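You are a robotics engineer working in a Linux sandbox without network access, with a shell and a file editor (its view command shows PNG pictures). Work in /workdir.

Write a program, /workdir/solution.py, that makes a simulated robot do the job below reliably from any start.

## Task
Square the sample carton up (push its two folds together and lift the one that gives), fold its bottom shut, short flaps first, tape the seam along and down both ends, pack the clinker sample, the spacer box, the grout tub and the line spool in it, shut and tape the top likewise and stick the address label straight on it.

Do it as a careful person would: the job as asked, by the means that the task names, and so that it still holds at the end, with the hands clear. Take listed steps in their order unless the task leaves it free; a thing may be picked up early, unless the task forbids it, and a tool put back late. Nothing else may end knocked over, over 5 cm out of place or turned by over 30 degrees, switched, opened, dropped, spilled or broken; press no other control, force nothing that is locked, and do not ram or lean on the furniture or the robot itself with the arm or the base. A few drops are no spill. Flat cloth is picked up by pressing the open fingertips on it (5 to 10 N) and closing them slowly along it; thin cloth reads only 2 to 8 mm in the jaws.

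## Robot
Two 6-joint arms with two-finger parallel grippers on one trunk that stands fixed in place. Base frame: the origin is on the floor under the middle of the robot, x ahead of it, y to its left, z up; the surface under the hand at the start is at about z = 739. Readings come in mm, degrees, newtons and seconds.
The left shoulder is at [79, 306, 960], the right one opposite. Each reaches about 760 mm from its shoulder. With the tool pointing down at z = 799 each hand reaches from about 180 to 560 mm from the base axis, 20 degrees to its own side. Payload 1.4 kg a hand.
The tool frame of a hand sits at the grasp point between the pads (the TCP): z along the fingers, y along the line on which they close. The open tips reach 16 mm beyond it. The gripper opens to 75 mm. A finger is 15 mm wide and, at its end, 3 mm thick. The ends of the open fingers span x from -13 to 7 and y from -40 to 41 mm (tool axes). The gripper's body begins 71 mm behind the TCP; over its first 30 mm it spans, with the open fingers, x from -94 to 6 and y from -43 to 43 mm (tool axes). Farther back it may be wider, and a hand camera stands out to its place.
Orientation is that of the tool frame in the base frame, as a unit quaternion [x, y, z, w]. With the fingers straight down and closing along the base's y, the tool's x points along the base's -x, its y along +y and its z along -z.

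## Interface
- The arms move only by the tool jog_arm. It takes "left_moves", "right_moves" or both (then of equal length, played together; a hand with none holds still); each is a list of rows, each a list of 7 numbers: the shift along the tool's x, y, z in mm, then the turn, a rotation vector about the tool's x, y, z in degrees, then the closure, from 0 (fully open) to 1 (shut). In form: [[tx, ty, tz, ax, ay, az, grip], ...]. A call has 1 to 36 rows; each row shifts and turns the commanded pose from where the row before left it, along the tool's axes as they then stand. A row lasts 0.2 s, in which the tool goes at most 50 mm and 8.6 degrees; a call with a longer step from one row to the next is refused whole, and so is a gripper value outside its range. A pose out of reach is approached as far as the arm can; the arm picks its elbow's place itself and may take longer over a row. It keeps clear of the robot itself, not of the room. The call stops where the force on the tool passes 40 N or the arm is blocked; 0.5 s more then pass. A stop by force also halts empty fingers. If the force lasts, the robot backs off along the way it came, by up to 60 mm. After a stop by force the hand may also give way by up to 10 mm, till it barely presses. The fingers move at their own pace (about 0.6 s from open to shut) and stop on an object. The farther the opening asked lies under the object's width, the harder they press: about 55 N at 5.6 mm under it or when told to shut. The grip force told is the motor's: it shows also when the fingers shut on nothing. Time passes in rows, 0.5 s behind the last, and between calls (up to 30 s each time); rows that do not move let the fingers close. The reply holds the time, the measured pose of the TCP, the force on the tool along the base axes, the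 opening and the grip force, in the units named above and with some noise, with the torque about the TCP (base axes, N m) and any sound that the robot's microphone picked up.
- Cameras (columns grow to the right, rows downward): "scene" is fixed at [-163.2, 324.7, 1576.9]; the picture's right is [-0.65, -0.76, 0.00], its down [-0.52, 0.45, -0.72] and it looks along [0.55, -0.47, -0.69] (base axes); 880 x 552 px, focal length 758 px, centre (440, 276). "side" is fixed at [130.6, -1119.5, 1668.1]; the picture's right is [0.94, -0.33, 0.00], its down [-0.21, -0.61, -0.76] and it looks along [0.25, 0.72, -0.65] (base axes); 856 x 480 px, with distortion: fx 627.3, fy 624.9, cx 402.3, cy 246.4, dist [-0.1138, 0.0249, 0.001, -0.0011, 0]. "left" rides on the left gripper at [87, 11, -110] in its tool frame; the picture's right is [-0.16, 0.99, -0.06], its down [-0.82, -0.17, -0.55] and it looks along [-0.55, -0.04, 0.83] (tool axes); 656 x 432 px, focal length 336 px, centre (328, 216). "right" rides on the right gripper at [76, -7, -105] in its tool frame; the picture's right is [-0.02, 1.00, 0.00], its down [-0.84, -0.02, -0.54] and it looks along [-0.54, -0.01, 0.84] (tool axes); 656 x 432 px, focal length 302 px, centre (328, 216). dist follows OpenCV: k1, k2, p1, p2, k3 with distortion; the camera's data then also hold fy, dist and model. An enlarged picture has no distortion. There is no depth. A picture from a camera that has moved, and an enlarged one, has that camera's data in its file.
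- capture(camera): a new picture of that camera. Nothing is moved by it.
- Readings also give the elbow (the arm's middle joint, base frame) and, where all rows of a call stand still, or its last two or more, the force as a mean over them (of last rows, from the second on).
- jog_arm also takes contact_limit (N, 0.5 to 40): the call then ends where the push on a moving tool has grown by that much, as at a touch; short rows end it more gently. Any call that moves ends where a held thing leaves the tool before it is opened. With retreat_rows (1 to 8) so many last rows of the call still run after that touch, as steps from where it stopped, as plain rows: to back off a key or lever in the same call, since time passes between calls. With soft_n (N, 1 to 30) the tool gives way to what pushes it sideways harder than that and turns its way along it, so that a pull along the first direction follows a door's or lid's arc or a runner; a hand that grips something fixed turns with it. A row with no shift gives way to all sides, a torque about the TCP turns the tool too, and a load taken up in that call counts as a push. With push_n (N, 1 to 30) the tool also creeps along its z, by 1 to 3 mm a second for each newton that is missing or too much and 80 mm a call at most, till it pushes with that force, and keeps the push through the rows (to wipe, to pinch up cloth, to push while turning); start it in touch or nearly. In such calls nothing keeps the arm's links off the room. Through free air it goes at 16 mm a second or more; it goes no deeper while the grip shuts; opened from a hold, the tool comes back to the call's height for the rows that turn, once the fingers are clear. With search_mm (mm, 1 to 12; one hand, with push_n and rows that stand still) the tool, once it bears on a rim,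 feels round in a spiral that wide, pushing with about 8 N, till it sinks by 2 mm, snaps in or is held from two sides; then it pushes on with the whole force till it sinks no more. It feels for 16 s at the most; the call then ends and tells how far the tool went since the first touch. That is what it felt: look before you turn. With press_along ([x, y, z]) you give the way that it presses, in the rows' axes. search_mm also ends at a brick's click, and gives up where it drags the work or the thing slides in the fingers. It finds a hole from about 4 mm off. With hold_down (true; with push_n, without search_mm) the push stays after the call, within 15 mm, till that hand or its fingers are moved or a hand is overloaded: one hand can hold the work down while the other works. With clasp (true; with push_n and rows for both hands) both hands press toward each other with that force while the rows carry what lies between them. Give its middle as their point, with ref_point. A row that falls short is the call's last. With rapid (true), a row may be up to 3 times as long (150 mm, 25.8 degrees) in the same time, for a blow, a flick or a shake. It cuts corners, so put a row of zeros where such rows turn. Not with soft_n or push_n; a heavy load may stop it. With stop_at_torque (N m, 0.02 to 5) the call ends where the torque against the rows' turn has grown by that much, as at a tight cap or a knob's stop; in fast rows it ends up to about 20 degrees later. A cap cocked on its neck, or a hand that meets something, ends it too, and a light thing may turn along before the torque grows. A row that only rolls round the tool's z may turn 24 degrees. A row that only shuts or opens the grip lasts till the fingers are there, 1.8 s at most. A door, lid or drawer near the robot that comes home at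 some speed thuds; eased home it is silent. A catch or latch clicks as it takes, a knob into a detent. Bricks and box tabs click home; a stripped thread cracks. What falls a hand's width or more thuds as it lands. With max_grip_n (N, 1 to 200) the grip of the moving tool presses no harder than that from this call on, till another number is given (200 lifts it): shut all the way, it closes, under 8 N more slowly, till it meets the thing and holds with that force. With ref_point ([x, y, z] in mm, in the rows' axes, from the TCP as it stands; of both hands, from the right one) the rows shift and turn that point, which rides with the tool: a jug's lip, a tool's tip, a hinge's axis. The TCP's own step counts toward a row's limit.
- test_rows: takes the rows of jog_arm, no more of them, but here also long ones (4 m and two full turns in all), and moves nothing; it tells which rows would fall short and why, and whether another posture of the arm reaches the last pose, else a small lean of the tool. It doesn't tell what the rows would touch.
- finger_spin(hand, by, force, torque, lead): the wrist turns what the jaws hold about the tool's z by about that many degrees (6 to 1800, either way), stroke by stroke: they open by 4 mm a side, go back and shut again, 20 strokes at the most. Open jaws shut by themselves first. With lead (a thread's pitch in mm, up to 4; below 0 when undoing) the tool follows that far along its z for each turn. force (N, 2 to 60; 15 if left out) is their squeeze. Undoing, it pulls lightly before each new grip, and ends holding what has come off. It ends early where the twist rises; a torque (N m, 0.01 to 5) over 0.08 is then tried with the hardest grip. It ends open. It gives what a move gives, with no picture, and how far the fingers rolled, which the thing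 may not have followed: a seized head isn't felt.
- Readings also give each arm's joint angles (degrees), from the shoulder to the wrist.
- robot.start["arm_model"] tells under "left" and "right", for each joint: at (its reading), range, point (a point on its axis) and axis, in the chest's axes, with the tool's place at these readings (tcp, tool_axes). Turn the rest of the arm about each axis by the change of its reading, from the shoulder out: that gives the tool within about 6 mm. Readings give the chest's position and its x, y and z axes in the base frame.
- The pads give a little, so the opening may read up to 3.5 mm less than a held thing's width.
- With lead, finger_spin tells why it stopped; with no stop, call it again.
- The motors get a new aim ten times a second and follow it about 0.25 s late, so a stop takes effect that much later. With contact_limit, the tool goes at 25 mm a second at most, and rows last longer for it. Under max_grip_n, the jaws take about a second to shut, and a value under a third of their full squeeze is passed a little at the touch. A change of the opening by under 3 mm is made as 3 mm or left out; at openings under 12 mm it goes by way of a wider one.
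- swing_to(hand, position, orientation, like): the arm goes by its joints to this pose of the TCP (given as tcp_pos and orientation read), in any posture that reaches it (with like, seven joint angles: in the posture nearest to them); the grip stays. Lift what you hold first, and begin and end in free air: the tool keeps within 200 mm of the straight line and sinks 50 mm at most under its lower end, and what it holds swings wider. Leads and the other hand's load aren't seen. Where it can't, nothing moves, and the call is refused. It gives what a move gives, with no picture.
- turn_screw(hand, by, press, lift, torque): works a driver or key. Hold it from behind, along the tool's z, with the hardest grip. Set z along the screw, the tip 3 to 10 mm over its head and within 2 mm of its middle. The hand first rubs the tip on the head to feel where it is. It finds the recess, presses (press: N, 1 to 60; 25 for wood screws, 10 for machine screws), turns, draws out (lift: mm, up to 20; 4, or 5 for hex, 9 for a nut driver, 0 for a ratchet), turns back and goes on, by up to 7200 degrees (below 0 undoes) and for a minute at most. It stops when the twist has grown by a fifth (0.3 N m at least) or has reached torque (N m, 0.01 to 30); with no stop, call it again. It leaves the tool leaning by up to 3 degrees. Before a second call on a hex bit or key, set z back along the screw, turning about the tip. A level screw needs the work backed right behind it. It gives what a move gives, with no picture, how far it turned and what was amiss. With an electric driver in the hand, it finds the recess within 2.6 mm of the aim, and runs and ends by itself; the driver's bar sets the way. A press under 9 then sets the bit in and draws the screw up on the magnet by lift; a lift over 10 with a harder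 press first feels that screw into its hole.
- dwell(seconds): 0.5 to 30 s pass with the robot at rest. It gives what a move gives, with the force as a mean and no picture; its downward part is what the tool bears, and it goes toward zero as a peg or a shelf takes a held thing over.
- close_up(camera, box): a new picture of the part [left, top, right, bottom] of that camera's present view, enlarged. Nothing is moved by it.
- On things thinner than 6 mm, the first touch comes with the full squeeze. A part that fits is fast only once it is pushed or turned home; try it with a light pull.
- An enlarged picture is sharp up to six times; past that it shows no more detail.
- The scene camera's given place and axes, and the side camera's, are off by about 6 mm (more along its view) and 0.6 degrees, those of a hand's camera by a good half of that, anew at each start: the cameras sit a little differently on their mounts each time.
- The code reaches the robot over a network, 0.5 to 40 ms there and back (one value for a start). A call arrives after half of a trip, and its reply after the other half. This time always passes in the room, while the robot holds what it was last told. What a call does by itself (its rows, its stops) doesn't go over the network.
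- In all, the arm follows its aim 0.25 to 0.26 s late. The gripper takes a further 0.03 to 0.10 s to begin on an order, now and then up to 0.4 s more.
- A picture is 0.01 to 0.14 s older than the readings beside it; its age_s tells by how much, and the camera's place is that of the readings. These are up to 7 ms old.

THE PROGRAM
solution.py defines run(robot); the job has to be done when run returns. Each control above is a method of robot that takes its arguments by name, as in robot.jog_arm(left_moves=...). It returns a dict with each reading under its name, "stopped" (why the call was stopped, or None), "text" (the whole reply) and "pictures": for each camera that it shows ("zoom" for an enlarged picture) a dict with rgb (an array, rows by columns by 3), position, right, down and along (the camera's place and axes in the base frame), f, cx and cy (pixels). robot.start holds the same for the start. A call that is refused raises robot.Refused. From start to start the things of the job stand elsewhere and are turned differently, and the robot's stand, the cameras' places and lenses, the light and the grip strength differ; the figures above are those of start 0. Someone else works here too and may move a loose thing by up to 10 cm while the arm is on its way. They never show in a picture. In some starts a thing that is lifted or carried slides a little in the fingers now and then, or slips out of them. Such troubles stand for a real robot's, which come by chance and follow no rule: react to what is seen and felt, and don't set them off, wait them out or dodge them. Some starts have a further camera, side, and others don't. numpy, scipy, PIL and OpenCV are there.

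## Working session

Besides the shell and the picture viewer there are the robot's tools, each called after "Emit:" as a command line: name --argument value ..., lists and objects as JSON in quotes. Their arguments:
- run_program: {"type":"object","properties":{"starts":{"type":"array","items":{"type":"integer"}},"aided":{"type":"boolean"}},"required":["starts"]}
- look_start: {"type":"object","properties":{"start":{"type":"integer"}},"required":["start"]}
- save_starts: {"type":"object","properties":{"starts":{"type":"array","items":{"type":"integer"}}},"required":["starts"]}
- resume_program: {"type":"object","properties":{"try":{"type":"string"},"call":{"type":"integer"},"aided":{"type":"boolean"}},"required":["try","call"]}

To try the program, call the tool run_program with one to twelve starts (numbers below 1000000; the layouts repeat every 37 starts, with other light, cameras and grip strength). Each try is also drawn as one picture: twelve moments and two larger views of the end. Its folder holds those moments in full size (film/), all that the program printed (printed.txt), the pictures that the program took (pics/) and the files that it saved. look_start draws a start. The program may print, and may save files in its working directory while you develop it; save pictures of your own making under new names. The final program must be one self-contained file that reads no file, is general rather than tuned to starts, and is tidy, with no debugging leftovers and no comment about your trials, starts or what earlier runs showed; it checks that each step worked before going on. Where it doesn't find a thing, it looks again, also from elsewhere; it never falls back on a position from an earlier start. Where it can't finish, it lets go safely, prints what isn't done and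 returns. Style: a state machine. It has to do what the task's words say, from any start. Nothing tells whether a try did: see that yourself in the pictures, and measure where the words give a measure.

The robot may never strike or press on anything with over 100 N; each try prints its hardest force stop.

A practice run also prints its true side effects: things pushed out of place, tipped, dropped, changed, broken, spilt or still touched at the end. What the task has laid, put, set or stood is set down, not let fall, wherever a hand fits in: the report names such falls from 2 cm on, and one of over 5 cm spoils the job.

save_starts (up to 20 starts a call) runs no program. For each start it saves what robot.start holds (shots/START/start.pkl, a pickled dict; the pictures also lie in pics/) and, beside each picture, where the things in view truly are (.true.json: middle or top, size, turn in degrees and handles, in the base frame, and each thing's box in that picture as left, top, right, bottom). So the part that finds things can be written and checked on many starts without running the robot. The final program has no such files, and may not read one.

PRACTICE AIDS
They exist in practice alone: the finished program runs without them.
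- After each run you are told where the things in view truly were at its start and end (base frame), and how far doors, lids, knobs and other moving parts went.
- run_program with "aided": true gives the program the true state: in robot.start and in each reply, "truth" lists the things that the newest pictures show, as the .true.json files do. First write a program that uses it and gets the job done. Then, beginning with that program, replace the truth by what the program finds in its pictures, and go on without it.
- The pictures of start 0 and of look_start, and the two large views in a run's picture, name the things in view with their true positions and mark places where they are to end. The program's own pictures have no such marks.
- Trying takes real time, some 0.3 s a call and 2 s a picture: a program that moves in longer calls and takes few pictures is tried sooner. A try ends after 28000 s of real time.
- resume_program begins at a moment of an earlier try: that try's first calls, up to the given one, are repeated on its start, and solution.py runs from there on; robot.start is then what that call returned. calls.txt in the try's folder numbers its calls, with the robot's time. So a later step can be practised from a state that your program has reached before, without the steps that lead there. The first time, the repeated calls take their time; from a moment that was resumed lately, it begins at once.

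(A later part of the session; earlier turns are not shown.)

```bash
cd /workdir && cat src/a_base.py src/b_arm.py src/c_view.py
```

```text
import collections
import functools
import itertools
import math

import cv2
import numpy as np
from scipy import ndimage, sparse, spatial
from scipy.spatial.transform import Rotation

X, Y, Z = np.eye(3)
SIDES = ("left", "right")
BENCH_HEIGHT = 739.0


class Trouble(Exception):
    """A step did not work out."""


# ---------------------------------------------------------------- geometry

def vec(*values):
    return np.array(values, float)


def norm(v):
    return float(np.linalg.norm(v))


def unit(v):
    v = np.asarray(v, float)
    return v / np.linalg.norm(v, axis=-1, keepdims=True)


def wrap(angle, period=360.0):
    return (angle + period / 2) % period - period / 2


def sin(angle):
    return math.sin(math.radians(angle))


def cos(angle):
    return math.cos(math.radians(angle))


def atan2(y, x):
    return math.degrees(math.atan2(y, x))


def heading(v):
    return atan2(v[1], v[0])


def rot(turn):
    """Rotation matrix of a rotation vector in degrees."""
    return cv2.Rodrigues(np.radians(np.asarray(turn, float)))[0]


def turn_of(matrix):
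    """Rotation vector in degrees of a rotation matrix or pose."""
    return Rotation.from_matrix(matrix[:3, :3]).as_rotvec(degrees=True)


def pose(position=(0, 0, 0), axes=None):
    out = np.eye(4)
    out[:3, 3] = position
    if axes is not None:
        out[:3, :3] = axes[:3, :3]
    return out


def inverse(frame):
    return pose(-frame[:3, :3].T @ frame[:3, 3], frame[:3, :3].T)


def apply(frame, points):
    return np.asarray(points, float) @ frame[:3, :3].T + frame[:3, 3]


def shifted(frame, by):
    """The pose moved along the axes that it is given in."""
    return pose(frame[:3, 3] + by, frame)


def about(point, turn):
    """The motion that turns by a rotation vector about a point."""
    point, matrix = np.asarray(point, float), rot(turn)
    return pose(point - matrix @ point, matrix)


def axes_zx(z, x):
    """Axes with the given z and with x as near to the given one as can be."""
    z = unit(z)
    y = unit(np.cross(z, x))
    return np.column_stack([np.cross(y, z), y, z])


def blend(a, b, share):
    turn = turn_of(a[:3, :3].T @ b[:3, :3])
    return pose(a[:3, 3] + share * (b[:3, 3] - a[:3, 3]), a[:3, :3] @ rot(share * turn))


def gap(a, b):
    """Distance and angle between two poses."""
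    return norm(a[:3, 3] - b[:3, 3]), norm(turn_of(a[:3, :3].T @ b[:3, :3]))


def pointing(yaw, pitch=0.0, roll=0.0):
    """Tool axes: fingers down, then raised by pitch toward the heading yaw, rolled about themselves."""
    return rot(yaw * Z) @ rot(-pitch * Y) @ np.diag([-1.0, 1.0, -1.0]) @ rot(roll * Z)


# ---------------------------------------------------------------- arm model

class Chain:
    """Kinematics of one arm: a turntable, three parallel pitch joints, a wrist yaw and a roll."""

    USED = [0, 1, 3, 4, 5, 6]
    STIFFNESS = vec(78, 75, 75, 9.5, 9.5, 9.5)
    MASS = vec(0, 1.47, 0.98, 0.47, 0.4, 0.7)

    def __init__(self, model, chest):
        self.base = np.eye(4)
        self.at = np.array(model["at"])[self.USED]
        self.range = np.array(model["range"])[self.USED]
        self.point = np.array(model["point"])[self.USED] + chest
        self.axis = unit(np.array(model["axis"])[self.USED])
        self.tool = pose(np.array(model["tcp"]) + chest,
                         Rotation.from_matrix(np.array(model["tool_axes"]).T).as_matrix())
        upright = vec(0, 0, 90, 90, 90, 0)
        links = self.links(upright)
        self.tool = links[-1] @ self.tool
        self.point = np.array([apply(link, p) for link, p in zip(links, self.point)])
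        self.axis = np.array([link[:3, :3] @ a for link, a in zip(links, self.axis)])
        self.at = upright
        self.foot = self.point[0]
        wrist = vec(self.point[5][0], self.foot[1], self.point[4][2])
        self.wrist_in_tool = apply(inverse(self.tool), wrist)
        self.wrist_drop = self.point[3][2] - wrist[2]
        upper, fore = self.point[2] - self.point[1], self.point[3] - self.point[2]
        self.upper, self.fore = norm(upper), norm(fore)
        self.fore_lean = atan2(fore[0], fore[2])
        self.sense = np.sign([self.axis[0][2], self.axis[4][0], self.axis[5][2]])
        self.centre = np.array([self.foot, self.point[1] + upper / 2, self.point[2] + fore / 2,
                                wrist + vec(30, 0, 15), wrist, apply(self.tool, (-36, 0, -95))])

    def links(self, joints):
        """The motion of each link from the reference posture, for one posture or a stack of them."""
        change = np.radians(np.asarray(joints) - self.at)
        out, total = [], self.base
        for k, (point, axis) in enumerate(zip(self.point, self.axis)):
            twist = np.zeros((4, 4))
            twist[:3, :3] = [[0, -axis[2], axis[1]], [axis[2], 0, -axis[0]], [-axis[1], axis[0], 0]]
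            twist[:3, 3] = -twist[:3, :3] @ point
            angle = change[..., k, None, None]
            total = total @ (np.eye(4) + np.sin(angle) * twist + (1 - np.cos(angle)) * (twist @ twist))
            out.append(total)
        return out

    def forward(self, joints):
        return self.links(joints)[-1] @ self.tool

    def skeleton(self, joints):
        """The joints' axes, a point on each and the links' centres of mass."""
        links = np.array(self.links(joints))
        turned = [np.einsum("kij,kj->ki", links[:, :3, :3], v) for v in (self.axis, self.point, self.centre)]
        return turned[0], turned[1] + links[:, :3, 3], turned[2] + links[:, :3, 3]

    def droop(self, joints):
        """Degrees by which the arm's own weight turns each joint beyond its reading, through flex and play."""
        axes, points, centres = self.skeleton(joints)
        outward = np.triu(np.tile(self.MASS, (6, 1)))
        torques = np.cross(outward @ centres - outward.sum(1, keepdims=True) * points, axes)[:, 2] * 0.00981
        return vec(0, 0.05, 0.05, 0.3, 0.3, 0.3) * torques + vec(0, 0, 0, 0.13, 0.13, 0.13) * np.tanh(torques / 0.05)

    def give(self, joints, point, force):
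        """Degrees by which the soft joints stay behind their command while a point of the hand exerts a force."""
        axes, points, _ = self.skeleton(joints)
        return np.degrees(np.cross(axes, point - points) @ force / 1000 / self.STIFFNESS)

    def solve(self, tool):
        """Joint angles for a tool pose, and the degrees left to the nearest limit (below 0: out of reach)."""
        tool = inverse(self.base) @ tool
        wrist = apply(tool, self.wrist_in_tool)
        yaw = heading(wrist - self.foot)
        c, s = cos(yaw), sin(yaw)
        m = np.array([[c, s, 0], [-s, c, 0], [0, 0, 1]]) @ tool[:3, :3] @ self.tool[:3, :3].T
        side = math.degrees(math.asin(max(-1.0, min(1.0, -m[1, 2]))))
        pitch, roll = atan2(m[0, 2], m[2, 2]), atan2(m[1, 0], m[1, 1])
        out = math.hypot(*(wrist - self.foot)[:2]) - (self.point[1][0] - self.foot[0]) + self.wrist_drop * sin(pitch)
        up = wrist[2] - self.point[1][2] + self.wrist_drop * cos(pitch)
        span = math.hypot(out, up)
        beyond = max(0.0, span - self.upper - self.fore)
        bend = (span ** 2 - self.upper ** 2 - self.fore ** 2) / (2 * self.upper * self.fore)
        bend = math.degrees(math.acos(max(-1.0, min(1.0, bend))))
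        shoulder = atan2(out, up) - atan2(self.fore * sin(bend), self.upper + self.fore * cos(bend))
        elbow = bend - self.fore_lean
        joints = self.at + vec(yaw * self.sense[0], shoulder, elbow, pitch - shoulder - elbow,
                               side * self.sense[1], roll * self.sense[2])
        spare = min((joints - self.range[:, 0]).min(), (self.range[:, 1] - joints).min(), bend - 12 - beyond)
        return joints, float(spare)

    def balls(self, joints, hand):
        """The hand's balls (given in the tool frame), the wrist and the arm as balls in the base frame."""
        links = self.links(joints)
        motor = apply(self.tool, self.wrist_in_tool) + 60 * X
        parts = [(links[5] @ self.tool, hand),
                 (links[3], string_of_balls(motor, self.point[3], 33, 3)),
                 (links[2], string_of_balls(self.point[3], self.point[2], 33, 8)),
                 (links[1], string_of_balls(self.point[2], (self.point[1] + self.point[2]) / 2, 45, 3))]
        return np.concatenate([carried(link, balls) for link, balls in parts], axis=-2)


def string_of_balls(start, end, radius, count):
    return np.array([(*p, radius) for p in np.linspace(start, end, count)])


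def carried(frame, balls):
    """Balls (x, y, z, radius) moved by a pose or by each of a stack of poses."""
    centres = balls[:, :3] @ np.swapaxes(frame[..., :3, :3], -1, -2) + frame[..., None, :3, 3]
    return np.concatenate([centres, np.broadcast_to(balls[:, 3:], (*centres.shape[:-1], 1))], axis=-1)


@functools.lru_cache(maxsize=None)
def hand_balls(width):
    """Motor, palm and fingers as balls in the tool frame."""
    balls = [(-44, 0, z, 31) for z in (-115, -145, -175)]
    balls += [(x, y, -78, 14) for x in (-80, -44, -8) for y in (-36, 0, 36)]
    for way in (-1, 1):
        for back in (0, 0.25, 0.5, 0.75, 1):
            radius = 2 + 10 * back
            balls += [(x, way * (width / 2 + radius), 14 - 68 * back, radius)
                      for x in np.linspace(-11 - 71 * back, 7 - radius, 2 + int(2 * back))]
    return np.array(balls, float)


class Block:
    """A box, or a cylinder along its frame's z."""

    def __init__(self, frame, size, colour=None):
        """The size of a box has three numbers, that of a cylinder two."""
        self.frame, self.colour = frame, colour
        self.half = vec(size[0], size[-2], size[-1]) / 2
        self.rounding = self.half[0] if len(size) == 2 else 0.0

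    def distance(self, points):
        out = np.abs((points - self.frame[:3, 3]) @ self.frame[:3, :3]) - self.half
        x, y, z = out[..., 0] + self.rounding, out[..., 1] + self.rounding, out[..., 2]
        side = np.hypot(np.maximum(x, 0), np.maximum(y, 0)) + np.minimum(np.maximum(x, y), 0) - self.rounding
        return np.hypot(np.maximum(side, 0), np.maximum(z, 0)) + np.minimum(np.maximum(side, z), 0)

    def hides(self, points, eye):
        """Which of the points it hides from the eye."""
        back = inverse(self.frame)
        eye, half = apply(back, eye), self.half - 0.4
        way = apply(back, points) - eye + 1e-9
        enter, leave = np.sort([(-half - eye) / way, (half - eye) / way], axis=0)
        if self.rounding:
            square, middle = (way[:, :2] ** 2).sum(1), -way[:, :2] @ eye[:2]
            chord = np.sqrt(np.maximum(middle ** 2 - square * (eye[:2] @ eye[:2] - half[0] ** 2), 0))
            enter[:, :2], leave[:, :2] = ((middle - chord) / square)[:, None], ((middle + chord) / square)[:, None]
        return np.maximum(enter.max(1), 0) < np.minimum(leave.min(1), 1)


def trunk(base):
    return [Block(base @ pose((-40, 0, 430)), (400, 1200, 860)),
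            *(Block(base @ pose((62, y, 900)), (150, 230)) for y in (-300, 300))]


def block_clearance(balls, blocks):
    return np.min([(block.distance(balls[..., :3]) - balls[..., 3]).min(axis=-1) for block in blocks], axis=0)


def ball_clearance(balls, others):
    a, b = balls[..., :3], others[:, :3]
    square = (a ** 2).sum(-1)[..., None] + (b ** 2).sum(-1) - 2 * a @ b.T
    return (np.sqrt(np.maximum(square, 0)) - balls[..., 3:] - others[:, 3]).min(axis=(-1, -2))


def route(chain, start, goal, clearance, margin=30.0):
    """Postures of a free way between two postures, by up to two stations; None where none is found."""
    lever = vec(7, 7, 6, 4, 3, 2)
    ends = clearance(np.array([start, goal])) - 2

    def length(a, b):
        return np.linalg.norm((a - b) * lever, axis=-1)

    def leg(a, b):
        return np.linspace(a, b, int(length(a, b) / 20) + 2)[1:]

    def free(postures):
        near = [room + 0.15 * length(postures, end) for room, end in zip(ends, (start, goal))]
        return clearance(postures) >= np.minimum(margin, np.minimum(*near))

    if free(leg(start, goal)).all():
        return leg(start, goal)
    random = np.random.default_rng(0)
    low, high = chain.range[:, 0] + 5, chain.range[:, 1] - 5
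    low[2] = 28
    for count in (150, 700):
        stations = start + np.clip(random.uniform(-0.5, 1.5, (count, 1)), 0, 1) * (goal - start)
        stations += (random.normal(0, 20, (count, 6)) - vec(0, 12, 0, 0, 0, 0)) * random.uniform(0.2, 1.5, (count, 1))
        stations = np.clip(stations, low, high)
        stations = stations[free(stations)]
        first = [s for s in stations if free(leg(start, s)).all()]
        last = [s for s in stations if free(leg(s, goal)).all()]
        pairs = sorted(itertools.product(first, last), key=lambda p: length(start, p[0]) + length(*p) + length(p[1], goal))
        for a, b in pairs[:60] + pairs[60::max(1, len(pairs) // 400)]:
            if free(leg(a, b)).all():
                return np.vstack([leg(start, a), leg(a, b), leg(b, goal)])
    return None


# ---------------------------------------------------------------- pictures

def camera_pose(picture):
    axes = np.column_stack([picture["right"], picture["down"], picture["along"]])
    return pose(picture["position"], Rotation.from_matrix(axes).as_matrix())


class View:
    """A picture without distortion, with its camera's pose as told and as it truly is."""

    def __init__(self, camera, picture, frame, arms):
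        self.camera, self.told = camera, camera_pose(picture)
        self.rgb, self.f, self.centre = np.asarray(picture["rgb"]), picture["f"], vec(picture["cx"], picture["cy"]) - 0.5
        if picture.get("dist") is not None:
            lens, plain = (np.array([[self.f, 0, self.centre[0]], [0, fy, self.centre[1]], [0, 0, 1]])
                           for fy in (picture.get("fy", self.f), self.f))
            self.rgb = cv2.undistort(self.rgb, lens, np.array(picture["dist"], float), None, plain)
        self.place(frame, arms)

    def project(self, points):
        local = (points - self.frame[:3, 3]) @ self.frame[:3, :3]
        depth = local[..., 2:]
        return np.where(depth > 20, self.centre + self.f * local[..., :2] / np.maximum(depth, 20), -1000.0)

    def place(self, frame, arms):
        """Set the true pose and find the pixels that no arm covers."""
        self.frame = frame
        covered = np.zeros(self.rgb.shape[:2], np.uint8)
        ring = np.array([(cos(a), sin(a), 0) for a in range(0, 360, 30)])
        for part in arms:
            for *centre, radius in carried(inverse(self.frame), part):
                if norm(centre) > radius + 25 and centre[2] > 0:
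                    rim = centre + (radius + 9) * ring @ axes_zx(centre, X + 0.1 * Y).T
                    pixels = self.centre + self.f * rim[:, :2] / np.maximum(rim[:, 2:], 3)
                    cv2.fillConvexPoly(covered, cv2.convexHull(pixels.astype(np.int32)), 1)
        covered[:3] = covered[-3:] = covered[:, :3] = covered[:, -3:] = 1
        self.open = 1 - covered

    def shows(self, points):
        return sample(self.open, self.project(points), cv2.INTER_NEAREST) > 0

    def colours(self, points):
        return sample(self.rgb, self.project(points))

    def scale(self, points):
        """Millimetres that a pixel covers at these points."""
        return np.maximum((points - self.frame[:3, 3]) @ self.frame[:3, 2], 20) / self.f


def sample(image, pixels, how=cv2.INTER_LINEAR):
    grid = np.asarray(pixels, np.float32).reshape(len(pixels), -1, 2)
    return cv2.remap(image, grid, None, how, borderMode=cv2.BORDER_REPLICATE).reshape(pixels.shape[:-1] + image.shape[2:])


def bench_grid(height, pitch):
    """Points over the whole bench at one height; rows run along x, columns along y."""
    x, y = np.meshgrid(np.arange(170, 800, pitch), np.arange(-900, 460, pitch), indexing="ij")
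    return np.dstack([x, y, np.full(x.shape, float(height))])
```

```bash
cd /workdir && cat src/d_rig.py
```

```text
# ---------------------------------------------------------------- motion

Aim = collections.namedtuple("Aim", "tool give")


def as_aim(target):
    return target if isinstance(target, Aim) else Aim(target, np.zeros(6))


class Hand:
    """One arm. Its targets are true tool poses, or aims that also exert a force."""

    FRICTION = vec(0.15, 0.3, 0.22, 0.2, 0.27, 0.25)

    def __init__(self, rig, side, start):
        self.rig, self.side = rig, side
        self.model, self.chain = (Chain(start["arm_model"][side], vec(*start["chest position"])) for _ in range(2))
        self.chain.base = pose(-BENCH_HEIGHT * Z)
        self.take(start)
        self.camera = inverse(self.read) @ camera_pose(start["pictures"][side])
        self.mount = np.eye(4)
        self.jaws = self.width
        self.carry()
        self.start_from_here()

    def take(self, reply):
        self.read = pose(reply[self.side + "_tcp_pos"], Rotation.from_quat(reply[self.side + "_orientation"]).as_matrix())
        self.joints = np.array(reply[self.side + "_joint angles"])[Chain.USED]
        self.force = np.array(reply.get(self.side + "_mean force", reply[self.side + "_wrist_force"]))
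        self.width = reply[self.side + "_gripper_width"]

    def start_from_here(self):
        self.command, self.aim, self.lead, self.adrift = self.read, as_aim(self.tool), np.zeros(6), True

    def carry(self, balls=(), weight=0.0, centre=(0, 0, 0)):
        """Tell what the hand holds: its balls, its weight and where that acts, in the tool frame."""
        self.load, self.weight, self.load_centre = np.reshape(balls, (-1, 4)), weight, centre

    @property
    def other(self):
        return self.rig.right if self is self.rig.left else self.rig.left

    @property
    def tool(self):
        """Where the tool truly is."""
        return self.chain.forward(self.joints + self.chain.droop(self.joints))

    def shape(self, width=None):
        lens = self.camera[:3, 3] - 7 * self.camera[:3, 2]
        width = max(self.width, self.jaws) if width is None else width
        return np.vstack([[(*lens, 17)], string_of_balls(lens, vec(5, 0, -115), 6, 4)[1:], hand_balls(round(width)), self.load])

    def body(self):
        return self.chain.balls(self.joints, self.shape())

    def pushing(self, tool, point, force):
        return Aim(tool, self.chain.give(self.chain.solve(tool)[0], point, force))

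    def readings_for(self, tool):
        joints, spare = self.chain.solve(tool)
        if spare < -8:
            raise Trouble(f"the {self.side} hand cannot reach {tool[:3, 3].round()}")
        return joints - self.chain.droop(joints)

    def command_for(self, joints, aim):
        if self.weight:
            joints = joints + self.chain.give(joints, apply(aim.tool, self.load_centre), self.weight * Z)
        low, high = self.model.range.T
        return self.model.forward(np.clip(joints + aim.give, np.maximum(low + 1, vec(-180, -180, 22, -180, 0, -180)), high - 1))

    def rows_to(self, aim, count):
        """Rows (command, aim, lead) to an aim; each joint is led on by as much as its friction holds it back."""
        start, out = self.aim, []
        before = self.readings_for(start.tool)
        for share in np.linspace(0, 1, count + 1)[1:]:
            self.aim = Aim(blend(start.tool, aim.tool, share), start.give + share * (aim.give - start.give))
            joints = self.readings_for(self.aim.tool)
            self.lead = np.clip(self.lead + joints - before,
                                np.minimum(self.lead, -self.FRICTION), np.maximum(self.lead, self.FRICTION))
            out.append((self.command_for(joints + self.lead, self.aim), self.aim, self.lead))
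            before = joints
        return out

    def move(self, *targets, **how):
        return self.rig.move({self: targets}, **how)

    def settle(self):
        """In free air, take out the error that friction has left."""
        for gain in (1.0, 0.8):
            if gap(self.tool, self.aim.tool)[0] < 1.8:
                break
            self.lead = self.lead + gain * np.clip(self.readings_for(self.aim.tool) - self.joints, -1, 1)
            self.move(self.aim, hold=1)

    def grip(self, width, force=200.0, hold=1):
        self.jaws = width
        return self.move(self.aim, hold=hold, max_grip_n=force)

    def clearance(self, joints, blocks=None, width=None):
        """Room around the arm in one posture or a stack of them."""
        balls = self.chain.balls(joints, self.shape(width))
        return np.minimum(block_clearance(balls, self.rig.obstacles() if blocks is None else blocks),
                          block_clearance(balls[..., :-3, :], trunk(self.chain.base)) - 15)

    def margin(self, targets, blocks=None, width=None):
        """How well the arm can take all these poses: its least room in mm, a degree to a joint's end counting as 3."""
        postures, least = [], math.inf
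        for target in targets:
            joints, spare = self.chain.solve(as_aim(target).tool)
            if spare < 0:
                return spare - 100
            postures.append(joints)
            least = min(least, 3 * spare)
        return min(least, self.clearance(np.array(postures), blocks, width).min())

    def body_at(self, target, width=None):
        return self.chain.balls(self.chain.solve(as_aim(target).tool)[0], self.shape(width))

    def free_room(self, joints):
        return np.minimum(self.clearance(joints), ball_clearance(self.chain.balls(joints, self.shape()), self.other.body()))

    def travel(self, tool, jaws=None, step=35.0):
        """Go to a pose round all known obstacles."""
        if jaws is not None:
            self.jaws = jaws
        way = route(self.chain, self.chain.solve(self.aim.tool)[0], self.chain.solve(tool)[0], self.free_room)
        if way is None:
            raise Trouble(f"the {self.side} hand finds no free way to {tool[:3, 3].round()}")
        self.lead = np.clip(self.lead, -self.FRICTION, self.FRICTION)
        self.move(*self.chain.forward(way[:-1]), tool, step=step)
        if self.adrift:
            self.adrift = False
            self.rig.call("swing_to", hand=self.side, position=self.command[:3, 3].tolist(),
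                          orientation=Rotation.from_matrix(self.command[:3, :3]).as_quat().tolist(),
                          like=np.insert(self.joints, 2, 0).tolist())


class Rig:
    """Both arms, the cameras and the things (name: blocks) that the arms have to keep off."""

    def __init__(self, robot):
        self.robot = robot
        self.left, self.right = self.hands = [Hand(self, side, robot.start) for side in SIDES]
        self.fixed = {name: View(name, picture, shifted(camera_pose(picture), -BENCH_HEIGHT * Z), [])
                      for name, picture in robot.start["pictures"].items() if name not in SIDES}
        self.things = {}
        self.heard = ""

    def obstacles(self, *but):
        return [block for name, blocks in self.things.items() if name not in but for block in blocks]

    def call(self, control, **arguments):
        try:
            reply = getattr(self.robot, control)(**arguments)
        except self.robot.Refused as refusal:
            raise Trouble(f"{control} was refused: {refusal}") from None
        for hand in self.hands:
            if hand.side + "_tcp_pos" in reply:
                hand.take(reply)
        self.heard += str(reply.get("heard", ""))
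        return reply

    def move(self, paths, step=35.0, turn=7.0, hold=0, **options):
        """Lead one hand or both (hand: targets) through their targets in step, straight from each to the next."""
        before = {hand: (hand.aim, hand.lead) for hand in paths}
        rows = {hand: [] for hand in paths}
        try:
            for targets in zip(*paths.values()):
                aims = dict(zip(paths, map(as_aim, targets)))
                gaps = [gap(*(hand.command_for(hand.readings_for(a.tool), a) for a in (hand.aim, aim)))
                        for hand, aim in aims.items()]
                count = max(1, *(math.ceil(max(way / step, angle / turn)) for way, angle in gaps))
                for hand, aim in aims.items():
                    rows[hand] += hand.rows_to(aim, count)
        finally:
            for hand in paths:
                hand.aim, hand.lead = before[hand]
        rows = {hand: part + part[-1:] * hold for hand, part in rows.items()}
        for first in range(0, len(rows[hand]), 36):
            self.jog({hand: part[first:first + 36] for hand, part in rows.items()}, options)

    def jog(self, rows, options):
        moves = {}
        for hand, part in rows.items():
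            commands = [hand.command] + [row[0] for row in part]
            steps = [inverse(a) @ b for a, b in zip(commands, commands[1:])]
            closure = min(1.0, max(0.0, 1 - hand.jaws / 75))
            moves[hand.side + "_moves"] = [np.round([*s[:3, 3], *turn_of(s), closure], 7).tolist() for s in steps]
        verdict = self.call("test_rows", **moves)["text"]
        if "fall short" in verdict:
            raise Trouble(verdict)
        stop = self.call("jog_arm", **moves, **options)["stopped"]
        for hand, part in rows.items():
            hand.command, hand.aim, hand.lead = part[-1]
            if stop:
                hand.start_from_here()
        if stop:
            raise Trouble(stop)

    def view_of(self, camera, picture):
        if camera in SIDES:
            hand = self.hands[SIDES.index(camera)]
            correction = hand.tool @ hand.mount @ inverse(hand.model.forward(hand.joints))
        else:
            correction = self.fixed[camera].frame @ inverse(self.fixed[camera].told)
        return View(camera, picture, correction @ camera_pose(picture), [hand.body() for hand in self.hands])

    def see(self, camera):
        return self.view_of(camera, self.call("capture", camera=camera)["pictures"][camera])

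    def close_ups(self, centre, radius):
        """Enlarged pictures of a ball of space from the fixed cameras."""
        views = []
        for camera, whole in self.fixed.items():
            middle, reach, size = whole.project(centre), radius / whole.scale(centre), whole.rgb.shape[1::-1]
            box = np.clip([middle - reach, middle + reach], 0, size).astype(int)
            if (box[1] - box[0]).min() > max(16, 0.6 * reach):
                reply = self.call("close_up", camera=camera, box=box.ravel().tolist())
                views.append(self.view_of(camera, reply["pictures"]["zoom"]))
        return views
```

```bash
cd /workdir && cat src/f_find.py src/g_things.py src/h_poses.py; sed -n 1,30p src/e_calib.py; grep -n "^def \|^class " src/e_calib.py
```

```text
# ---------------------------------------------------------------- finding things

COLOURS = {  # hue, its tolerance, least and most saturation, least and most brightness
    "blue": (212, 30, 0.3, 1.2, 0.15, 1.2), "green": (135, 40, 0.3, 1.2, 0.1, 1.2),
    "yellow": (52, 14, 0.55, 1.2, 0.4, 1.2), "orange": (27, 15, 0.45, 1.2, 0.35, 1.2),
    "red": (0, 15, 0.55, 1.2, 0.3, 1.2), "brick": (355, 24, 0.25, 0.75, 0.15, 0.9),
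    "white": (0, 999, -0.2, 0.28, 0.55, 1.2), "dark": (0, 999, -0.2, 0.45, -0.2, 0.48),
}


def likeness(rgb, colour):
    """How well pixels match a named colour, from 0 to 1."""
    hue, tolerance, *limits = COLOURS[colour]
    h, s, v = cv2.cvtColor(np.float32(rgb).reshape(-1, 1, 3) / 255, cv2.COLOR_RGB2HSV)[:, 0].T
    inside = np.min([s - limits[0], limits[1] - s, v - limits[2], limits[3] - v], axis=0)
    return (np.exp(-(wrap(h - hue) / tolerance) ** 4 / 2) * np.clip(0.5 + inside / 0.16, 0, 1)).reshape(rgb.shape[:-1])


def contrasts(rgb):
    """Colours in a space where equal steps are about equally telling."""
    mix = np.float32([[0.33, 0.33, 0.33], [1.4, -1.4, 0], [0.45, 0.45, -0.9]])
    return cv2.transform(cv2.log(np.float32(rgb).reshape(len(rgb), -1, 3) + 30), mix).reshape(rgb.shape)


def edge_marks(block, spacing):
    """Points along a block's edges, in units of its half size, and the edges' directions there."""
    if block.rounding:
        angles = np.linspace(0, 360, max(8, int(8 * block.rounding / spacing)), endpoint=False)
        return np.array([[(cos(a), sin(a), z), (-sin(a), cos(a), 0)] for z in (-1, 1) for a in angles]).swapaxes(0, 1)
    marks = []
    for axis, half in enumerate(block.half):
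        count = int(2 * half / spacing)
        marks += [[np.roll(((2 * k + 1) / count - 1, *corner), axis), np.roll(X, axis)]
                  for corner in itertools.product((-1, 1), repeat=2) for k in range(count)]
    return np.reshape(marks, (-1, 2, 3)).swapaxes(0, 1)


def from_above(views, height):
    """The bench at one height as seen from straight above: a grid of points and the views' median colour at each."""
    grid = bench_grid(height, 2)
    layers = np.full((len(views), *grid.shape), 999, np.int16)
    for layer, view in zip(layers, views):
        seen = view.shows(grid) & (view.scale(grid) < 2.4)
        layer[seen] = view.colours(grid)[seen]
    middle = np.maximum((layers < 999).sum(0) - 1, 0) // 2
    return grid, np.take_along_axis(np.sort(layers, axis=0), middle[None], 0)[0] % 999


def scan(shape, sizes, yaws, views, allowed):
    """The likeliest places (x, y, yaw) of a shape, by the outline and the colours of its top."""
    blocks = shape(0, 0, 0, *sizes)
    tops = [np.abs(block.frame[2, :3]) @ block.half + block.frame[2, 3] for block in blocks]
    blocks = [block for block, top in zip(blocks, tops) if top > max(tops) - 14]
    grid, picture = from_above(views, max(tops) - 2)
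    along_x, along_y = np.gradient(cv2.GaussianBlur(contrasts(picture), (0, 0), 0.8), axis=(0, 1))
    edges = ((along_x + 1j * along_y) ** 2).sum(2) / ((along_x ** 2 + along_y ** 2).sum(2) + 0.025 ** 2)
    edges = [cv2.GaussianBlur(np.float32(part), (0, 0), 1.5) for part in (edges.real, edges.imag)]
    outline, directions, patches = [], [], []
    for block in blocks:
        marks, along = edge_marks(block, 3)
        up = marks @ block.frame[2, :3] > 0.95
        outline.append(apply(block.frame, marks[up] * block.half))
        directions.append(along[up] @ block.frame[:2, :3].T @ (1, 1j))
        if block.colour:
            patches.append((apply(block.frame, 0.83 * marks[up] * block.half), likeness(picture, block.colour)))

    def gathered(field, points, weights, yaw):
        cells = np.rint(points @ rot(yaw * Z)[:2].T / 2).astype(int)
        reach = np.abs(cells).max()
        kernel = np.zeros((2 * reach + 1, 2 * reach + 1), np.float32)
        np.add.at(kernel, tuple((cells + reach).T), weights / len(points))
        return cv2.filter2D(np.float32(field), -1, kernel, borderType=cv2.BORDER_CONSTANT)

    scores = []
    for yaw in yaws:
        across = -(np.concatenate(directions) * complex(cos(yaw), sin(yaw))) ** 2
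        score = sum(gathered(part, np.vstack(outline), weights, yaw) for part, weights in zip(edges, (across.real, across.imag)))
        for points, field in patches:
            score *= 0.05 + gathered(field, points, 1.0, yaw)
        scores.append(score)
    best, places = np.max(scores, axis=0) * allowed(grid), []
    least = 0.6 * best.max()
    while len(places) < 3 and best.max() > least:
        cell = np.unravel_index(best.argmax(), best.shape)
        places.append((*grid[cell][:2], yaws[np.argmax([score[cell] for score in scores])]))
        best[np.linalg.norm(grid - grid[cell], axis=2) < 25] = 0
    return places


def in_sight(view, points, blocks):
    seen = view.shows(points)
    for block in blocks:
        seen &= ~block.hides(points, view.frame[:3, 3])
    return seen


def edge_profiles(view, pixels, along, across, reach):
    """For each pixel, how clearly an edge of its direction shows at each step across it, from 0 to 1."""
    steps = np.arange(-reach - 1, reach + 2, dtype=np.float32)[:, None]
    lines = np.float32(pixels)[:, None] + steps * np.float32(across)[:, None]
    changes = []
    for offset in (-4, -2, 0, 2, 4):
        colours = contrasts(sample(view.rgb, lines + offset * np.float32(along)[:, None]))
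        changes.append(colours[:, 2:] - colours[:, :-2])
    strength = np.sqrt((np.mean(changes, axis=0) ** 2).sum(2))
    peaks = (strength == ndimage.maximum_filter1d(strength, 3)) * sample(view.open, lines[:, 1:-1], cv2.INTER_NEAREST)
    doubt = 0.025 ** 2 + 4 * np.median(strength, axis=1, keepdims=True) ** 2 + 3 * np.var(changes, axis=0).sum(2)
    return peaks * strength ** 2 / (strength ** 2 + doubt)


def fit(shape, guess, spread, views, others=()):
    """The parameters near a guess at which a shape's edges lie best on the views' edges, and how well (0 to 1)."""
    random = np.random.default_rng(0)
    guess, spread = np.asarray(guess, float), np.asarray(spread, float)
    free = np.diag(spread)[spread > 0]
    marks = [edge_marks(block, 16) for block in shape(*guess)]

    def points_at(x):
        return np.vstack([apply(block.frame, mark[0] * block.half) for block, mark in zip(shape(*(guess + x @ free)), marks)])

    x, scatter, quality = np.zeros(len(free)), np.eye(len(free)), 0.0
    for _ in range(3):
        blocks, points = shape(*(guess + x @ free)), points_at(x)
        directions = np.vstack([mark[1] @ block.frame[:3, :3].T for block, mark in zip(blocks, marks)])
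        moved = np.array([points + directions] + [points_at(x + 0.01 * e) for e in np.eye(len(x))])
        parts = []
        for view in views:
            pixels = view.project(points)
            shifts = view.project(moved) - pixels
            seen = in_sight(view, points, [*blocks, *others]) & (np.linalg.norm(shifts[0], axis=1) * view.scale(points) > 0.3)
            if seen.any():
                step = np.maximum(1, 0.8 / view.scale(points[seen]))[:, None]
                along = unit(shifts[0, seen])
                across = along[:, ::-1] * (1, -1)
                parts.append(((view, pixels[seen], along * step, across * step), (shifts[1:, seen] * across / step).sum(2) / 0.01))
        if not parts:
            break
        slopes = np.hstack([part[1] for part in parts])
        reach = int(np.clip(2.5 * np.linalg.norm(scatter @ slopes, axis=0).max(), 14, 60))
        profiles = np.vstack([edge_profiles(*part[0], reach) for part in parts])
        middles = np.arange(len(profiles)) * profiles.shape[1] + reach
        shift, scatter = np.zeros(len(x)), np.vstack([scatter, 0.15 * np.eye(len(x))])
        for _ in range(7):
            width = 2 * int(np.clip(0.35 * np.linalg.norm(scatter @ slopes, axis=0).mean(), 1, 6)) + 1
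            soft = ndimage.uniform_filter1d(ndimage.maximum_filter1d(profiles, width), width)
            soft[:, [0, -1]] = 0
            trials = shift + random.normal(size=(400, len(scatter))) @ scatter
            offsets = np.clip(np.rint(trials @ slopes), -reach, reach).astype(int)
            hits = soft.ravel()[middles + offsets].sum(1)
            best = trials[np.argsort(((x + trials) ** 2).sum(1) - hits)[:30]]
            shift, quality = best.mean(0), hits.max() / (len(profiles) + 5)
            scatter = 1.2 * (best - shift) / math.sqrt(len(best))
        x += shift
    return guess + x @ free, quality


# ---------------------------------------------------------------- the things

def placed(x, y, yaw, z=0.0):
    return pose((x, y, z), rot(yaw * Z))


def cuboid(colour, x, y, yaw, length, width, height):
    return [Block(placed(x, y, yaw, height / 2), (length, width, height), colour)]


def drum(colour, core, share, x, y, yaw, diameter, height):
    """A cylinder whose top shows a smaller circle."""
    return [Block(placed(x, y, yaw, height / 2), (diameter, height), colour),
            Block(placed(x, y, yaw, height - 1), (share * diameter, 2), core)]


HANDLE, ROLLER = vec(-128, -28, 0), vec(106, -59, 0)


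def tape_gun(x, y, yaw):
    """The gun on its side, by the middle of its roll; x points from the handle toward the head."""
    frame = placed(x, y, yaw, 29)
    return [Block(frame, (108, 48), "orange"), Block(frame, (75, 50), "red"),
            Block(frame @ pose(HANDLE), (120, 19, 30), "red"), Block(frame @ pose(ROLLER), (24, 52), "dark")]


def feeder(x, y, yaw):
    """The label feeder, by the middle of its label; x points from the label's free end into the feeder."""
    return [Block(placed(x, y, yaw, 75), (115, 77, 1), "white"),
            Block(placed(x, y, yaw, 37) @ pose(30 * X), (109, 118, 74), "dark")]


def bench_edge(x, y, yaw):
    return [Block(placed(x, y, yaw), (1, 900, 1))]


class Carton:
    """The carton's shape. Its frame sits in the middle of the tube: z to the end in work, y to the left wall.

    Flaps are listed left, right, front, back; 0 degrees is in line with the wall and 90 is shut.
    """

    def __init__(self, x, y, yaw, lying, sealed, corner=90.0, flaps=(0, 0, 0, 0)):
        self.place, self.lying, self.sealed, self.corner, self.flaps = vec(x, y, yaw), lying, sealed, corner, vec(*flaps)
        self.across = vec(sin(corner), -cos(corner), 0)
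        if lying:
            self.frame = placed(x, y, yaw, 4) @ pose(axes=rot(-90 * Y)) @ pose(80 * self.across)
        else:
            self.frame = placed(x, y, yaw, 54.5 if sealed else 130.5)

    def wall(self, k):
        """The frame in the middle of a wall: x outward, z as the carton's."""
        side = vec(-self.across[1], self.across[0], 0)
        middle, outward = ((110 * Y, side), (-110 * Y, -side), (-80 * self.across, -X), (80 * self.across, X))[k]
        return self.frame @ pose(middle + 2 * outward, axes_zx(Z, outward))

    def blocks(self):
        out = []
        for k, angle in enumerate(self.flaps):
            wall, (length, hinge) = self.wall(k), (160, 46.5) if k < 2 else (220, 50.5)
            out.append(Block(wall, (4, length, 2 * hinge)))
            for way, turn in ((1, angle), (-1, 90 * self.sealed)):
                flap = wall @ pose((-2, 0, way * hinge), rot(-way * turn * Y)) @ pose((2, 0, way * 40))
                out.append(Block(flap, (4, length - 6, 80)))
        return out


def flat_carton(x, y, yaw):
    return Carton(x, y, yaw, True, False, 2).blocks()


Kind = collections.namedtuple("Kind", "shape sizes yaws")
HALF_TURN = range(0, 180, 10)
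KINDS = {
    "sample carton": Kind(flat_carton, (), range(-60, 61, 2)),
    "label feeder": Kind(feeder, (), range(-48, 49, 6)),
    "tape gun": Kind(tape_gun, (), range(-120, 121, 3)),
    "spare roll": Kind(functools.partial(drum, "orange", None, 0.74), (103, 49), [0]),
    "crayon pack": Kind(functools.partial(cuboid, "yellow"), (151, 60, 22), HALF_TURN),
    "grout tub": Kind(functools.partial(drum, "blue", "blue", 0.82), (54, 38), [0]),
    "line spool": Kind(functools.partial(drum, None, "orange", 0.8), (52, 37), [0]),
    "spacer box": Kind(functools.partial(cuboid, "green"), (80, 48, 35), HALF_TURN),
    "clinker sample": Kind(functools.partial(cuboid, "brick"), (115, 52, 25), HALF_TURN),
}


# ---------------------------------------------------------------- hand poses

TIP = vec(-3, 0, 16)
TOP, END = 54.5, 114.0


def touching(hand, point, axes, force=(0, 0, 0), spot=TIP):
    """The aim that puts a spot of the hand on a point and exerts a force there."""
    tool = pose(point - axes[:3, :3] @ spot, axes)
    return hand.pushing(tool, point, np.asarray(force, float)) if any(force) else as_aim(tool)


def on(hand, frame, point, axes, down=0.0, spot=TIP):
    """The same with the point and the axes given in a frame, pressing downward."""
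    return touching(hand, apply(frame, point), frame[:3, :3] @ axes, -down * Z, spot)


def short_flap(hand, box, way, pitch, angle, tilt, reach=52, width=0, down=0):
    """Fingers on a short flap (way: 1 left, -1 right); when open, the outer finger alone is on it."""
    point = apply(pose((0, 112 * way, 46.5), rot(angle * way * X)), (-3, 2 * way * (width > 0), reach))
    return on(hand, box, point, rot(tilt * way * X) @ pointing(0, pitch), down, TIP + way * width / 2 * Y)


def long_flap(hand, box, way, pitch, angle, out=0, down=0):
    """Fingers on the left corner of a long flap (way: 1 back, -1 front), or drawn out from there."""
    axes = pointing(-90, pitch)
    return on(hand, box @ pose((82 * way, 0, 50.5), rot(-angle * way * Y)), vec(0, 76, 53) - out * axes[:, 2], axes, down)


def iron(hand, box, lean, y, height, down=0):
    """The fingers' slanted backs flat across both short flaps."""
    axes = rot(-max(lean, lean - 11 + 0.16 * height - 0.17 * y) * Y) @ pointing(90, 33, 180)
    return on(hand, box, (-8, y, 50.5 + height), axes, down, vec(-53, 0, -22))


def right_fork(hand, box, lean, x, height, down=0):
    axes = rot(-(lean + 0.3 * max(0, height - 20)) * Y) @ pointing(90, -5, 180)
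    return on(hand, box, (x, -72, TOP + height), axes, down)


def left_fork(hand, box, pitch, y, height, down=0):
    return on(hand, box, (0, y, TOP + height), pointing(-90, pitch), down, vec(7, 0, 16))


def working_grip(tilt):
    """The tool's pose in the gun's frame for taping, with the camera over the roll."""
    return pose((-86, HANDLE[1], -1), pointing(0, tilt, 180))


def gun_balls():
    """The gun as balls in its own frame."""
    return np.vstack([[(27 * cos(a), 27 * sin(a), 0, 29) for a in range(0, 360, 45)],
                      string_of_balls(HANDLE - 48 * X, HANDLE + 48 * X, 14, 5),
                      string_of_balls(ROLLER - 16 * Z, ROLLER + 16 * Z, 12, 3), [(72, -36, 0, 22)]])


def rolling(hand, box, grip, y, z, lean, push=(0, 0)):
    """The gun with its roller at (0, y, z) of the carton, its handle leaning toward +y, pushing along y and z."""
    gun = box @ pose((0, y, z), rot(-lean * X) @ axes_zx(-X, -Z)) @ pose(-ROLLER)
    return hand.pushing(gun @ grip, apply(gun, ROLLER), box[:3, 1:3] @ push)


def clasp(hand, box, x, z, lean, out=0, force=0):
    """Open jaws astride an edge of the carton, the outer finger's inner face on the end wall."""
    way = 1 if hand.side == "left" else -1
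    axes = rot(-lean * Y) @ pointing(-90 * way, 27, -90 * way)
    spot = TIP + 37.5 * way * np.sign(axes[1, 1]) * Y
    return touching(hand, apply(box, (x, way * (END + out), z)), box[:3, :3] @ axes, force * (0.12 * Z - way * box[:3, 1]), spot)


# ---------------------------------------------------------------- calibration

SURVEY = {"left": [(-4, 30, 67, 75, 83, -70), (19, 40, 51, 75, 85, -101), (63, 26, 106, 10, 130, -108),
                   (77, -5, 134, 27, 132, -89), (81, 26, 97, 67, 138, -99), (34, 40, 51, 75, 89, 12),
                   (46, 33, 62, 71, 76, 89), (3, -6, 147, -5, 65, 108), (-32, -16, 141, 56, 38, 68),
                   (-46, -14, 144, 47, 43, 101)],
          "right": [(37, 36, 61, 72, 96, 62), (60, 30, 97, 76, 131, -49), (76, -20, 144, 32, 133, -95),
                    (54, -6, 134, 61, 138, -79), (-3, 23, 72, 76, 96, -67), (-28, 38, 53, 79, 99, -23),
                    (-54, 26, 69, 78, 72, 101), (-4, -14, 149, 6, 66, 90), (-46, -6, 145, 3, 53, 106),
                    (-46, -17, 143, 28, 69, 109)]}


def features(view):
    """Marks in the view as seen from straight above: their places on the bench, their rays and their descriptors."""
    grid = bench_grid(0, 1.4)
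    usable = view.shows(grid) & (view.scale(grid) < 2.6)
    grey = cv2.cvtColor(view.colours(grid), cv2.COLOR_RGB2GRAY)
    sift = cv2.SIFT_create(contrastThreshold=0.008)
    found = sorted(sift.detect(grey, cv2.erode(usable.astype(np.uint8), np.ones((9, 9)))), key=lambda k: -k.response)
    marks = list({k.pt: cv2.KeyPoint(*k.pt, k.size, 0, k.response, k.octave) for k in found if k.size < 16}.values())[:1500]
    if not marks:
        return np.zeros((0, 3)), np.zeros((0, 3)), np.zeros((0, 128))
    marks, descriptors = sift.compute(grey, marks)
    places = grid[0, 0] + 1.4 * np.array([(k.pt[1] - 0.25, k.pt[0] - 0.25, 0) for k in marks])
    return places, unit(apply(inverse(view.frame), places)), np.sqrt(descriptors / (descriptors.sum(1, keepdims=True) + 1))


def matches(views):
15:def features(view):
30:def matches(views):
51:def crossings(frames, rays):
60:def slip(six, point=(0, 0, 0)):
65:def adjust(frames_of, spread, pairs, rays):
83:def levelling(points):
97:def calibrate(rig, views, postures):
```

```bash
cd /workdir && cat exp/dev.py exp/s1.py tools/mock.py tools/sv.py tools/mk.sh tools/last.sh tools/res.py tmp/p1.py tmp/w.py
```

```text
# ---- dev harness
np.set_printoptions(precision=1, suppress=True, linewidth=200)
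import pickle, builtins, os, time, sys, io, zlib, base64
OFFLINE=os.path.exists('tools/mk.sh')
_log=[None]; CALL0=0; STATE=None
def print(*a):
    if OFFLINE: return builtins.print(*a)
    if _log[0] is None: _log[0]=open('log.txt','w')
    builtins.print(*a,file=_log[0],flush=True)
def I(v): return '('+' '.join(str(int(round(x))) for x in v)+')'
class _P(pickle.Pickler):
    def persistent_id(s,o):
        if isinstance(o,type) or callable(o):
            n=getattr(o,'__name__',None)
            if n in globals() and globals()[n] is o and getattr(o,'__module__',None)==__name__: return n
class _U(pickle.Unpickler):
    def persistent_load(s,n): return globals()[n]
def dumps(o): b=io.BytesIO(); _P(b).dump(o); return b.getvalue()
def loads(b): return _U(io.BytesIO(b)).load()
def save(n,o):
    if not OFFLINE: open(n+'.pkl','wb').write(zlib.compress(dumps(o),1))
def load(p): return loads(zlib.decompress(open(p,'rb').read()))
TRUTH={}
_call=Rig.call
def call(self,c,**k):
    r=_call(self,c,**k)
    for t in r.get('truth',[]): TRUTH[t['name']]=t
    self.last=r.get('truth',[])
    for key,v in r.items():
        if 'leant' in key or 'out of reach' in key: print('   >> #',self.robot._n+CALL0-1,key,v)
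    return r
Rig.call=call
def guarded(f):
    def run(robot):
        try: f(robot)
        except Exception as e:
            if OFFLINE: raise
            import traceback; print(''.join(traceback.format_exc().splitlines(True)[-9:]))
    return run
def overlay(v,blocks,size=330,pad=1.25,others=()):
    P=np.vstack([apply(b.frame,edge_marks(b,7)[0]*b.half) for b in blocks]); u=v.project(P); ok=u[:,0]>-999
    if not ok.any(): return np.zeros((size,size,3),np.uint8)
    w=np.clip(u[ok],0,v.rgb.shape[1::-1]); c=(w.min(0)+w.max(0))/2; r=max(20,(w.max(0)-w.min(0)).max()/2*pad); k=size/2/r
    im=cv2.warpAffine(v.rgb,np.array([[k,0,size/2-k*c[0]],[0,k,size/2-k*c[1]]]),(size,size))
    for p in u[in_sight(v,P,[*blocks,*others])]: cv2.circle(im,tuple(np.rint((p-c)*k+size/2).astype(int).tolist()),1,(0,255,255),-1)
    return im
def sheet(ims,name,cols=4):
    ims=list(ims); ims+=[ims[0]*0]*(-len(ims)%cols); cv2.imwrite(name,np.vstack([np.hstack(ims[i:i+cols]) for i in range(0,len(ims),cols)])[...,::-1])
def run(robot):
    rig=Rig(robot); t0=time.process_time()
    rig.things['unknown']=[Block(pose((600,0,-39)),(900,2000,340)),Block(pose((820,0,111)),(400,2000,500))]
    views,postures=[],[]
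    def add(v):
        for x in v: views.append(x); postures.append([h.joints for h in rig.hands])
    rig.right.travel(rig.right.chain.forward(vec(*SURVEY['right'][-1])),0)
    for hand in rig.hands:
        for q in SURVEY[hand.side]:
            hand.travel(hand.chain.forward(vec(*q)),0); hand.move(hand.aim); add([rig.see(hand.side)])
    for y in (130,-200,-530): add(rig.close_ups(vec(480,y,0),270))
    save('survey',dict(views=views,postures=postures,start=robot.start,truth=TRUTH))
    print('bench',calibrate(rig,views,postures),TRUTH['spacer box']['foot_top_z'],[h.model.at-h.chain.at for h in rig.hands],time.process_time()-t0,list(TRUTH))
import sys; sys.path[:0]=['/workdir/tools','/workdir']
import truth as TR, solution as S, numpy as np
from scipy.spatial.transform import Rotation
class Rb:
    _n=0; rows=0
    class Refused(Exception): pass
    def __init__(s,k):
        s.start=TR.start(k); s.r=dict(s.start); s.CH={h:S.Chain(s.start['arm_model'][h],S.vec(*s.start['chest position'])) for h in S.SIDES}
    def set(s,h,T): s.r[h+'_tcp_pos']=T[:3,3]; s.r[h+'_orientation']=Rotation.from_matrix(T[:3,:3]).as_quat(); s.r[h+'_joint angles']=np.insert(s.CH[h].solve(T)[0],2,0)
    def jog_arm(s,**k):
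        s._n+=1
        for h in S.SIDES:
            T=S.pose(s.r[h+'_tcp_pos'],Rotation.from_quat(s.r[h+'_orientation']).as_matrix())
            for row in k.get(h+'_moves',[]):
                if S.norm(row[:3])>50 or S.norm(row[3:6])>8.6: raise s.Refused(str(row))
                T=T@S.pose(row[:3],S.rot(row[3:6])); s.r[h+'_gripper_width']=75*(1-row[6]); s.rows+=1
            s.set(h,T)
        return dict(s.r)
    def test_rows(s,**k): return dict(text='ok')
    def swing_to(s,hand,position,orientation,**k):
        s._n+=1; s.set(hand,S.pose(position,Rotation.from_quat(orientation).as_matrix())); return dict(s.r)
    def dwell(s,**k): s._n+=1; return dict(s.r)
    def capture(s,**k): s._n+=1; return dict(s.r)
    def close_up(s,camera,**k): s._n+=1; return dict(s.r,pictures={'zoom':s.r['pictures'][camera]})
import sys; sys.path[:0]=['/workdir/tools','/workdir']
import solution as S, glob, pickle, os, time, numpy as np
from solution import *
import builtins; P=builtins.print
class Fake:
    def __init__(s,st): s.start=st
def survey(d):
    D=S.load(d+'/survey.pkl'); rig=Rig(Fake(D['start']))
    for h in rig.hands: h.width=h.jaws=0
    D['rig']=rig; D['z']=D['truth']['spacer box']['foot_top_z'][0]; return D
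DIRS=sorted(os.path.dirname(p) for p in glob.glob('/workdir/runs/*/survey.pkl'))
def calibrated(d,redo=False):
    c='/workdir/tmp/cal_'+os.path.basename(d)+'.pkl'
    if os.path.exists(c) and not redo: return S.loads(open(c,'rb').read())
    D=survey(d)
    for v in D['views']: v.frame=shifted(v.told,-739*Z)
    calibrate(D['rig'],D['views'],D['postures']); D['rig'].robot=None; open(c,'wb').write(S.dumps(D)); return D
#!/bin/bash
# usage: mk.sh exp/foo.py : builds solution.py from src/*.py + exp/dev.py + the experiment
cd /workdir; (cat src/*.py exp/dev.py "$@"; [ -n "$RES" ] && python3 tools/res.py $RES; echo "run=guarded(run)") > solution.py; python3 -m py_compile solution.py && echo built
#!/bin/bash
cd /workdir; d=$(ls -d runs/* | tail -1); cat $d/log.txt; f=$(ls $d/*.png | grep -v film); rm -f tmp/m.jpg; [ -n "$f" ] && python3 tools/mont.py ${1:-4} ${2:-420} $f
import sys,glob,numpy as np
t,c=sys.argv[1].split(':'); d=glob.glob(f'/workdir/runs/{int(t):03d}_*')[0]; J=np.loadtxt(d+'/joints.txt')
print('RESUME=',[J[(J[:,1]==i)&(J[:,0]<=int(c))][-1,2:8].tolist() for i in (0,1)],'; CALL0=',int(c))
import sys; sys.path.insert(0,'tools')
from sv import *
def true_place(T,n):
    t=T[{'tape gun':'red tape gun','spare roll':'spare tape roll','label feeder':'address label'}.get(n,n)]; p=vec(*t['centre'][:2],t['yaw'])
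    if n=='tape gun': p[:2]=(np.array(t['handles'][0])+rot(p[2]*Z)@vec(128,24,0))[:2]
    if n in('sample carton','label feeder'): p[2]+=90
    return p,t['size']
if __name__=='__main__':
  for d in DIRS:
    D=calibrated(d); V=D['views']; t0=time.time(); o=[]
    for n,k in KINDS.items():
        pl=scan(*k,V,lambda g:1); R=[]
        for p in pl:
            c=vec(*p[:2],20); W=sorted([v for v in V if v.shows(c[None])[0]],key=lambda v:v.scale(c))[:6]
            R+=[fit(k.shape,[*p,*k.sizes],[4,4,(k.yaws[1]-k.yaws[0])*.7 if len(k.yaws)>1 else 0,*(.06*s for s in k.sizes)],W)]
        p,q=max(R,key=lambda r:r[1]); tp,ts=true_place(D['truth'],n); e=p[:3]-tp; e[2]=wrap(e[2],180)*(len(k.yaws)>1)
        o+=[f"{n[:6]}{I(e)}{I(p[3:]-ts[-len(k.sizes):]) if k.sizes else ''}"+'/'.join('%.2f'%r[1] for r in R)]
    P(d[-3:],round(time.time()-t0),*o)
import sys; sys.path.insert(0,'tools')
from sv import *
import truth as TR
rig=Rig(Fake(TR.start(4))); L,R=rig.hands; rig.things['t']=[Block(pose((600,0,-50)),(900,2000,100))]
def ev(x,y,yaw):
    o=[]
    for sealed in (0,1):
        B=Carton(x,y,yaw,False,sealed).frame; R.carry()
        best=lambda f,opts:max((round(min(30,f(a))),-i,a) for i,a in enumerate(opts))[::2]
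        for w in (-1,1): o+=[best(lambda p:R.margin([short_flap(R,B,w,p,*a) for a in ((0,0,105),(55,55),(120,0,52,60))]),(20,30,40,10))]
        o+=[best(lambda p:L.margin([long_flap(L,B,w,p,a,u) for w in (1,-1) for a in (0,76) for u in (0,60)]),(72,))[:1]]
        o+=[best(lambda p:R.margin([iron(R,B,p,*a) for a in ((-50,115),(0,25),(0,-5),(-90,110))]),(14,20,26,32))]
        o+=[best(lambda p:R.margin([right_fork(R,B,p,*a) for a in ((22,45),(22,16),(0,0),(0,45))],[Block(pose(-999*Z),(1,1))]),(0,5,10,15,20))]
        G=working_grip(20); R.carry(carried(inverse(G),gun_balls())); path=[rolling(R,B,G,*a) for a in ((-150,0,-30),(-126,54,-30),(-114,66,6),(-20,66,0),(60,66,40),(114,66,60),(126,-25,60),(130,-25,34),(160,-25,40))]
        o+=[(round(R.margin(path,[Block(pose(-999*Z),(1,1))])),)]; RB=[R.body_at(a,20) for a in path[3:]]
        o+=[best(lambda h:min(L.margin([a:=on(L,B,(68,80,TOP),pointing(h[0],h[1],-90))],width=0),*[ball_clearance(b,L.body_at(a,0)) for b in RB]),[(h,p) for h in (-140,-150,-160) for p in (45,55,35)])]
    return ' '.join(':'.join(str(v) for v in a).replace(' ','') for a in o)
for x,y in ((450,-140),(450,-200),(450,-260),(500,-140),(500,-200),(500,-260)):
    for yaw in (30,38,46): P(x,y,yaw,'|',ev(x,y,yaw))
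```

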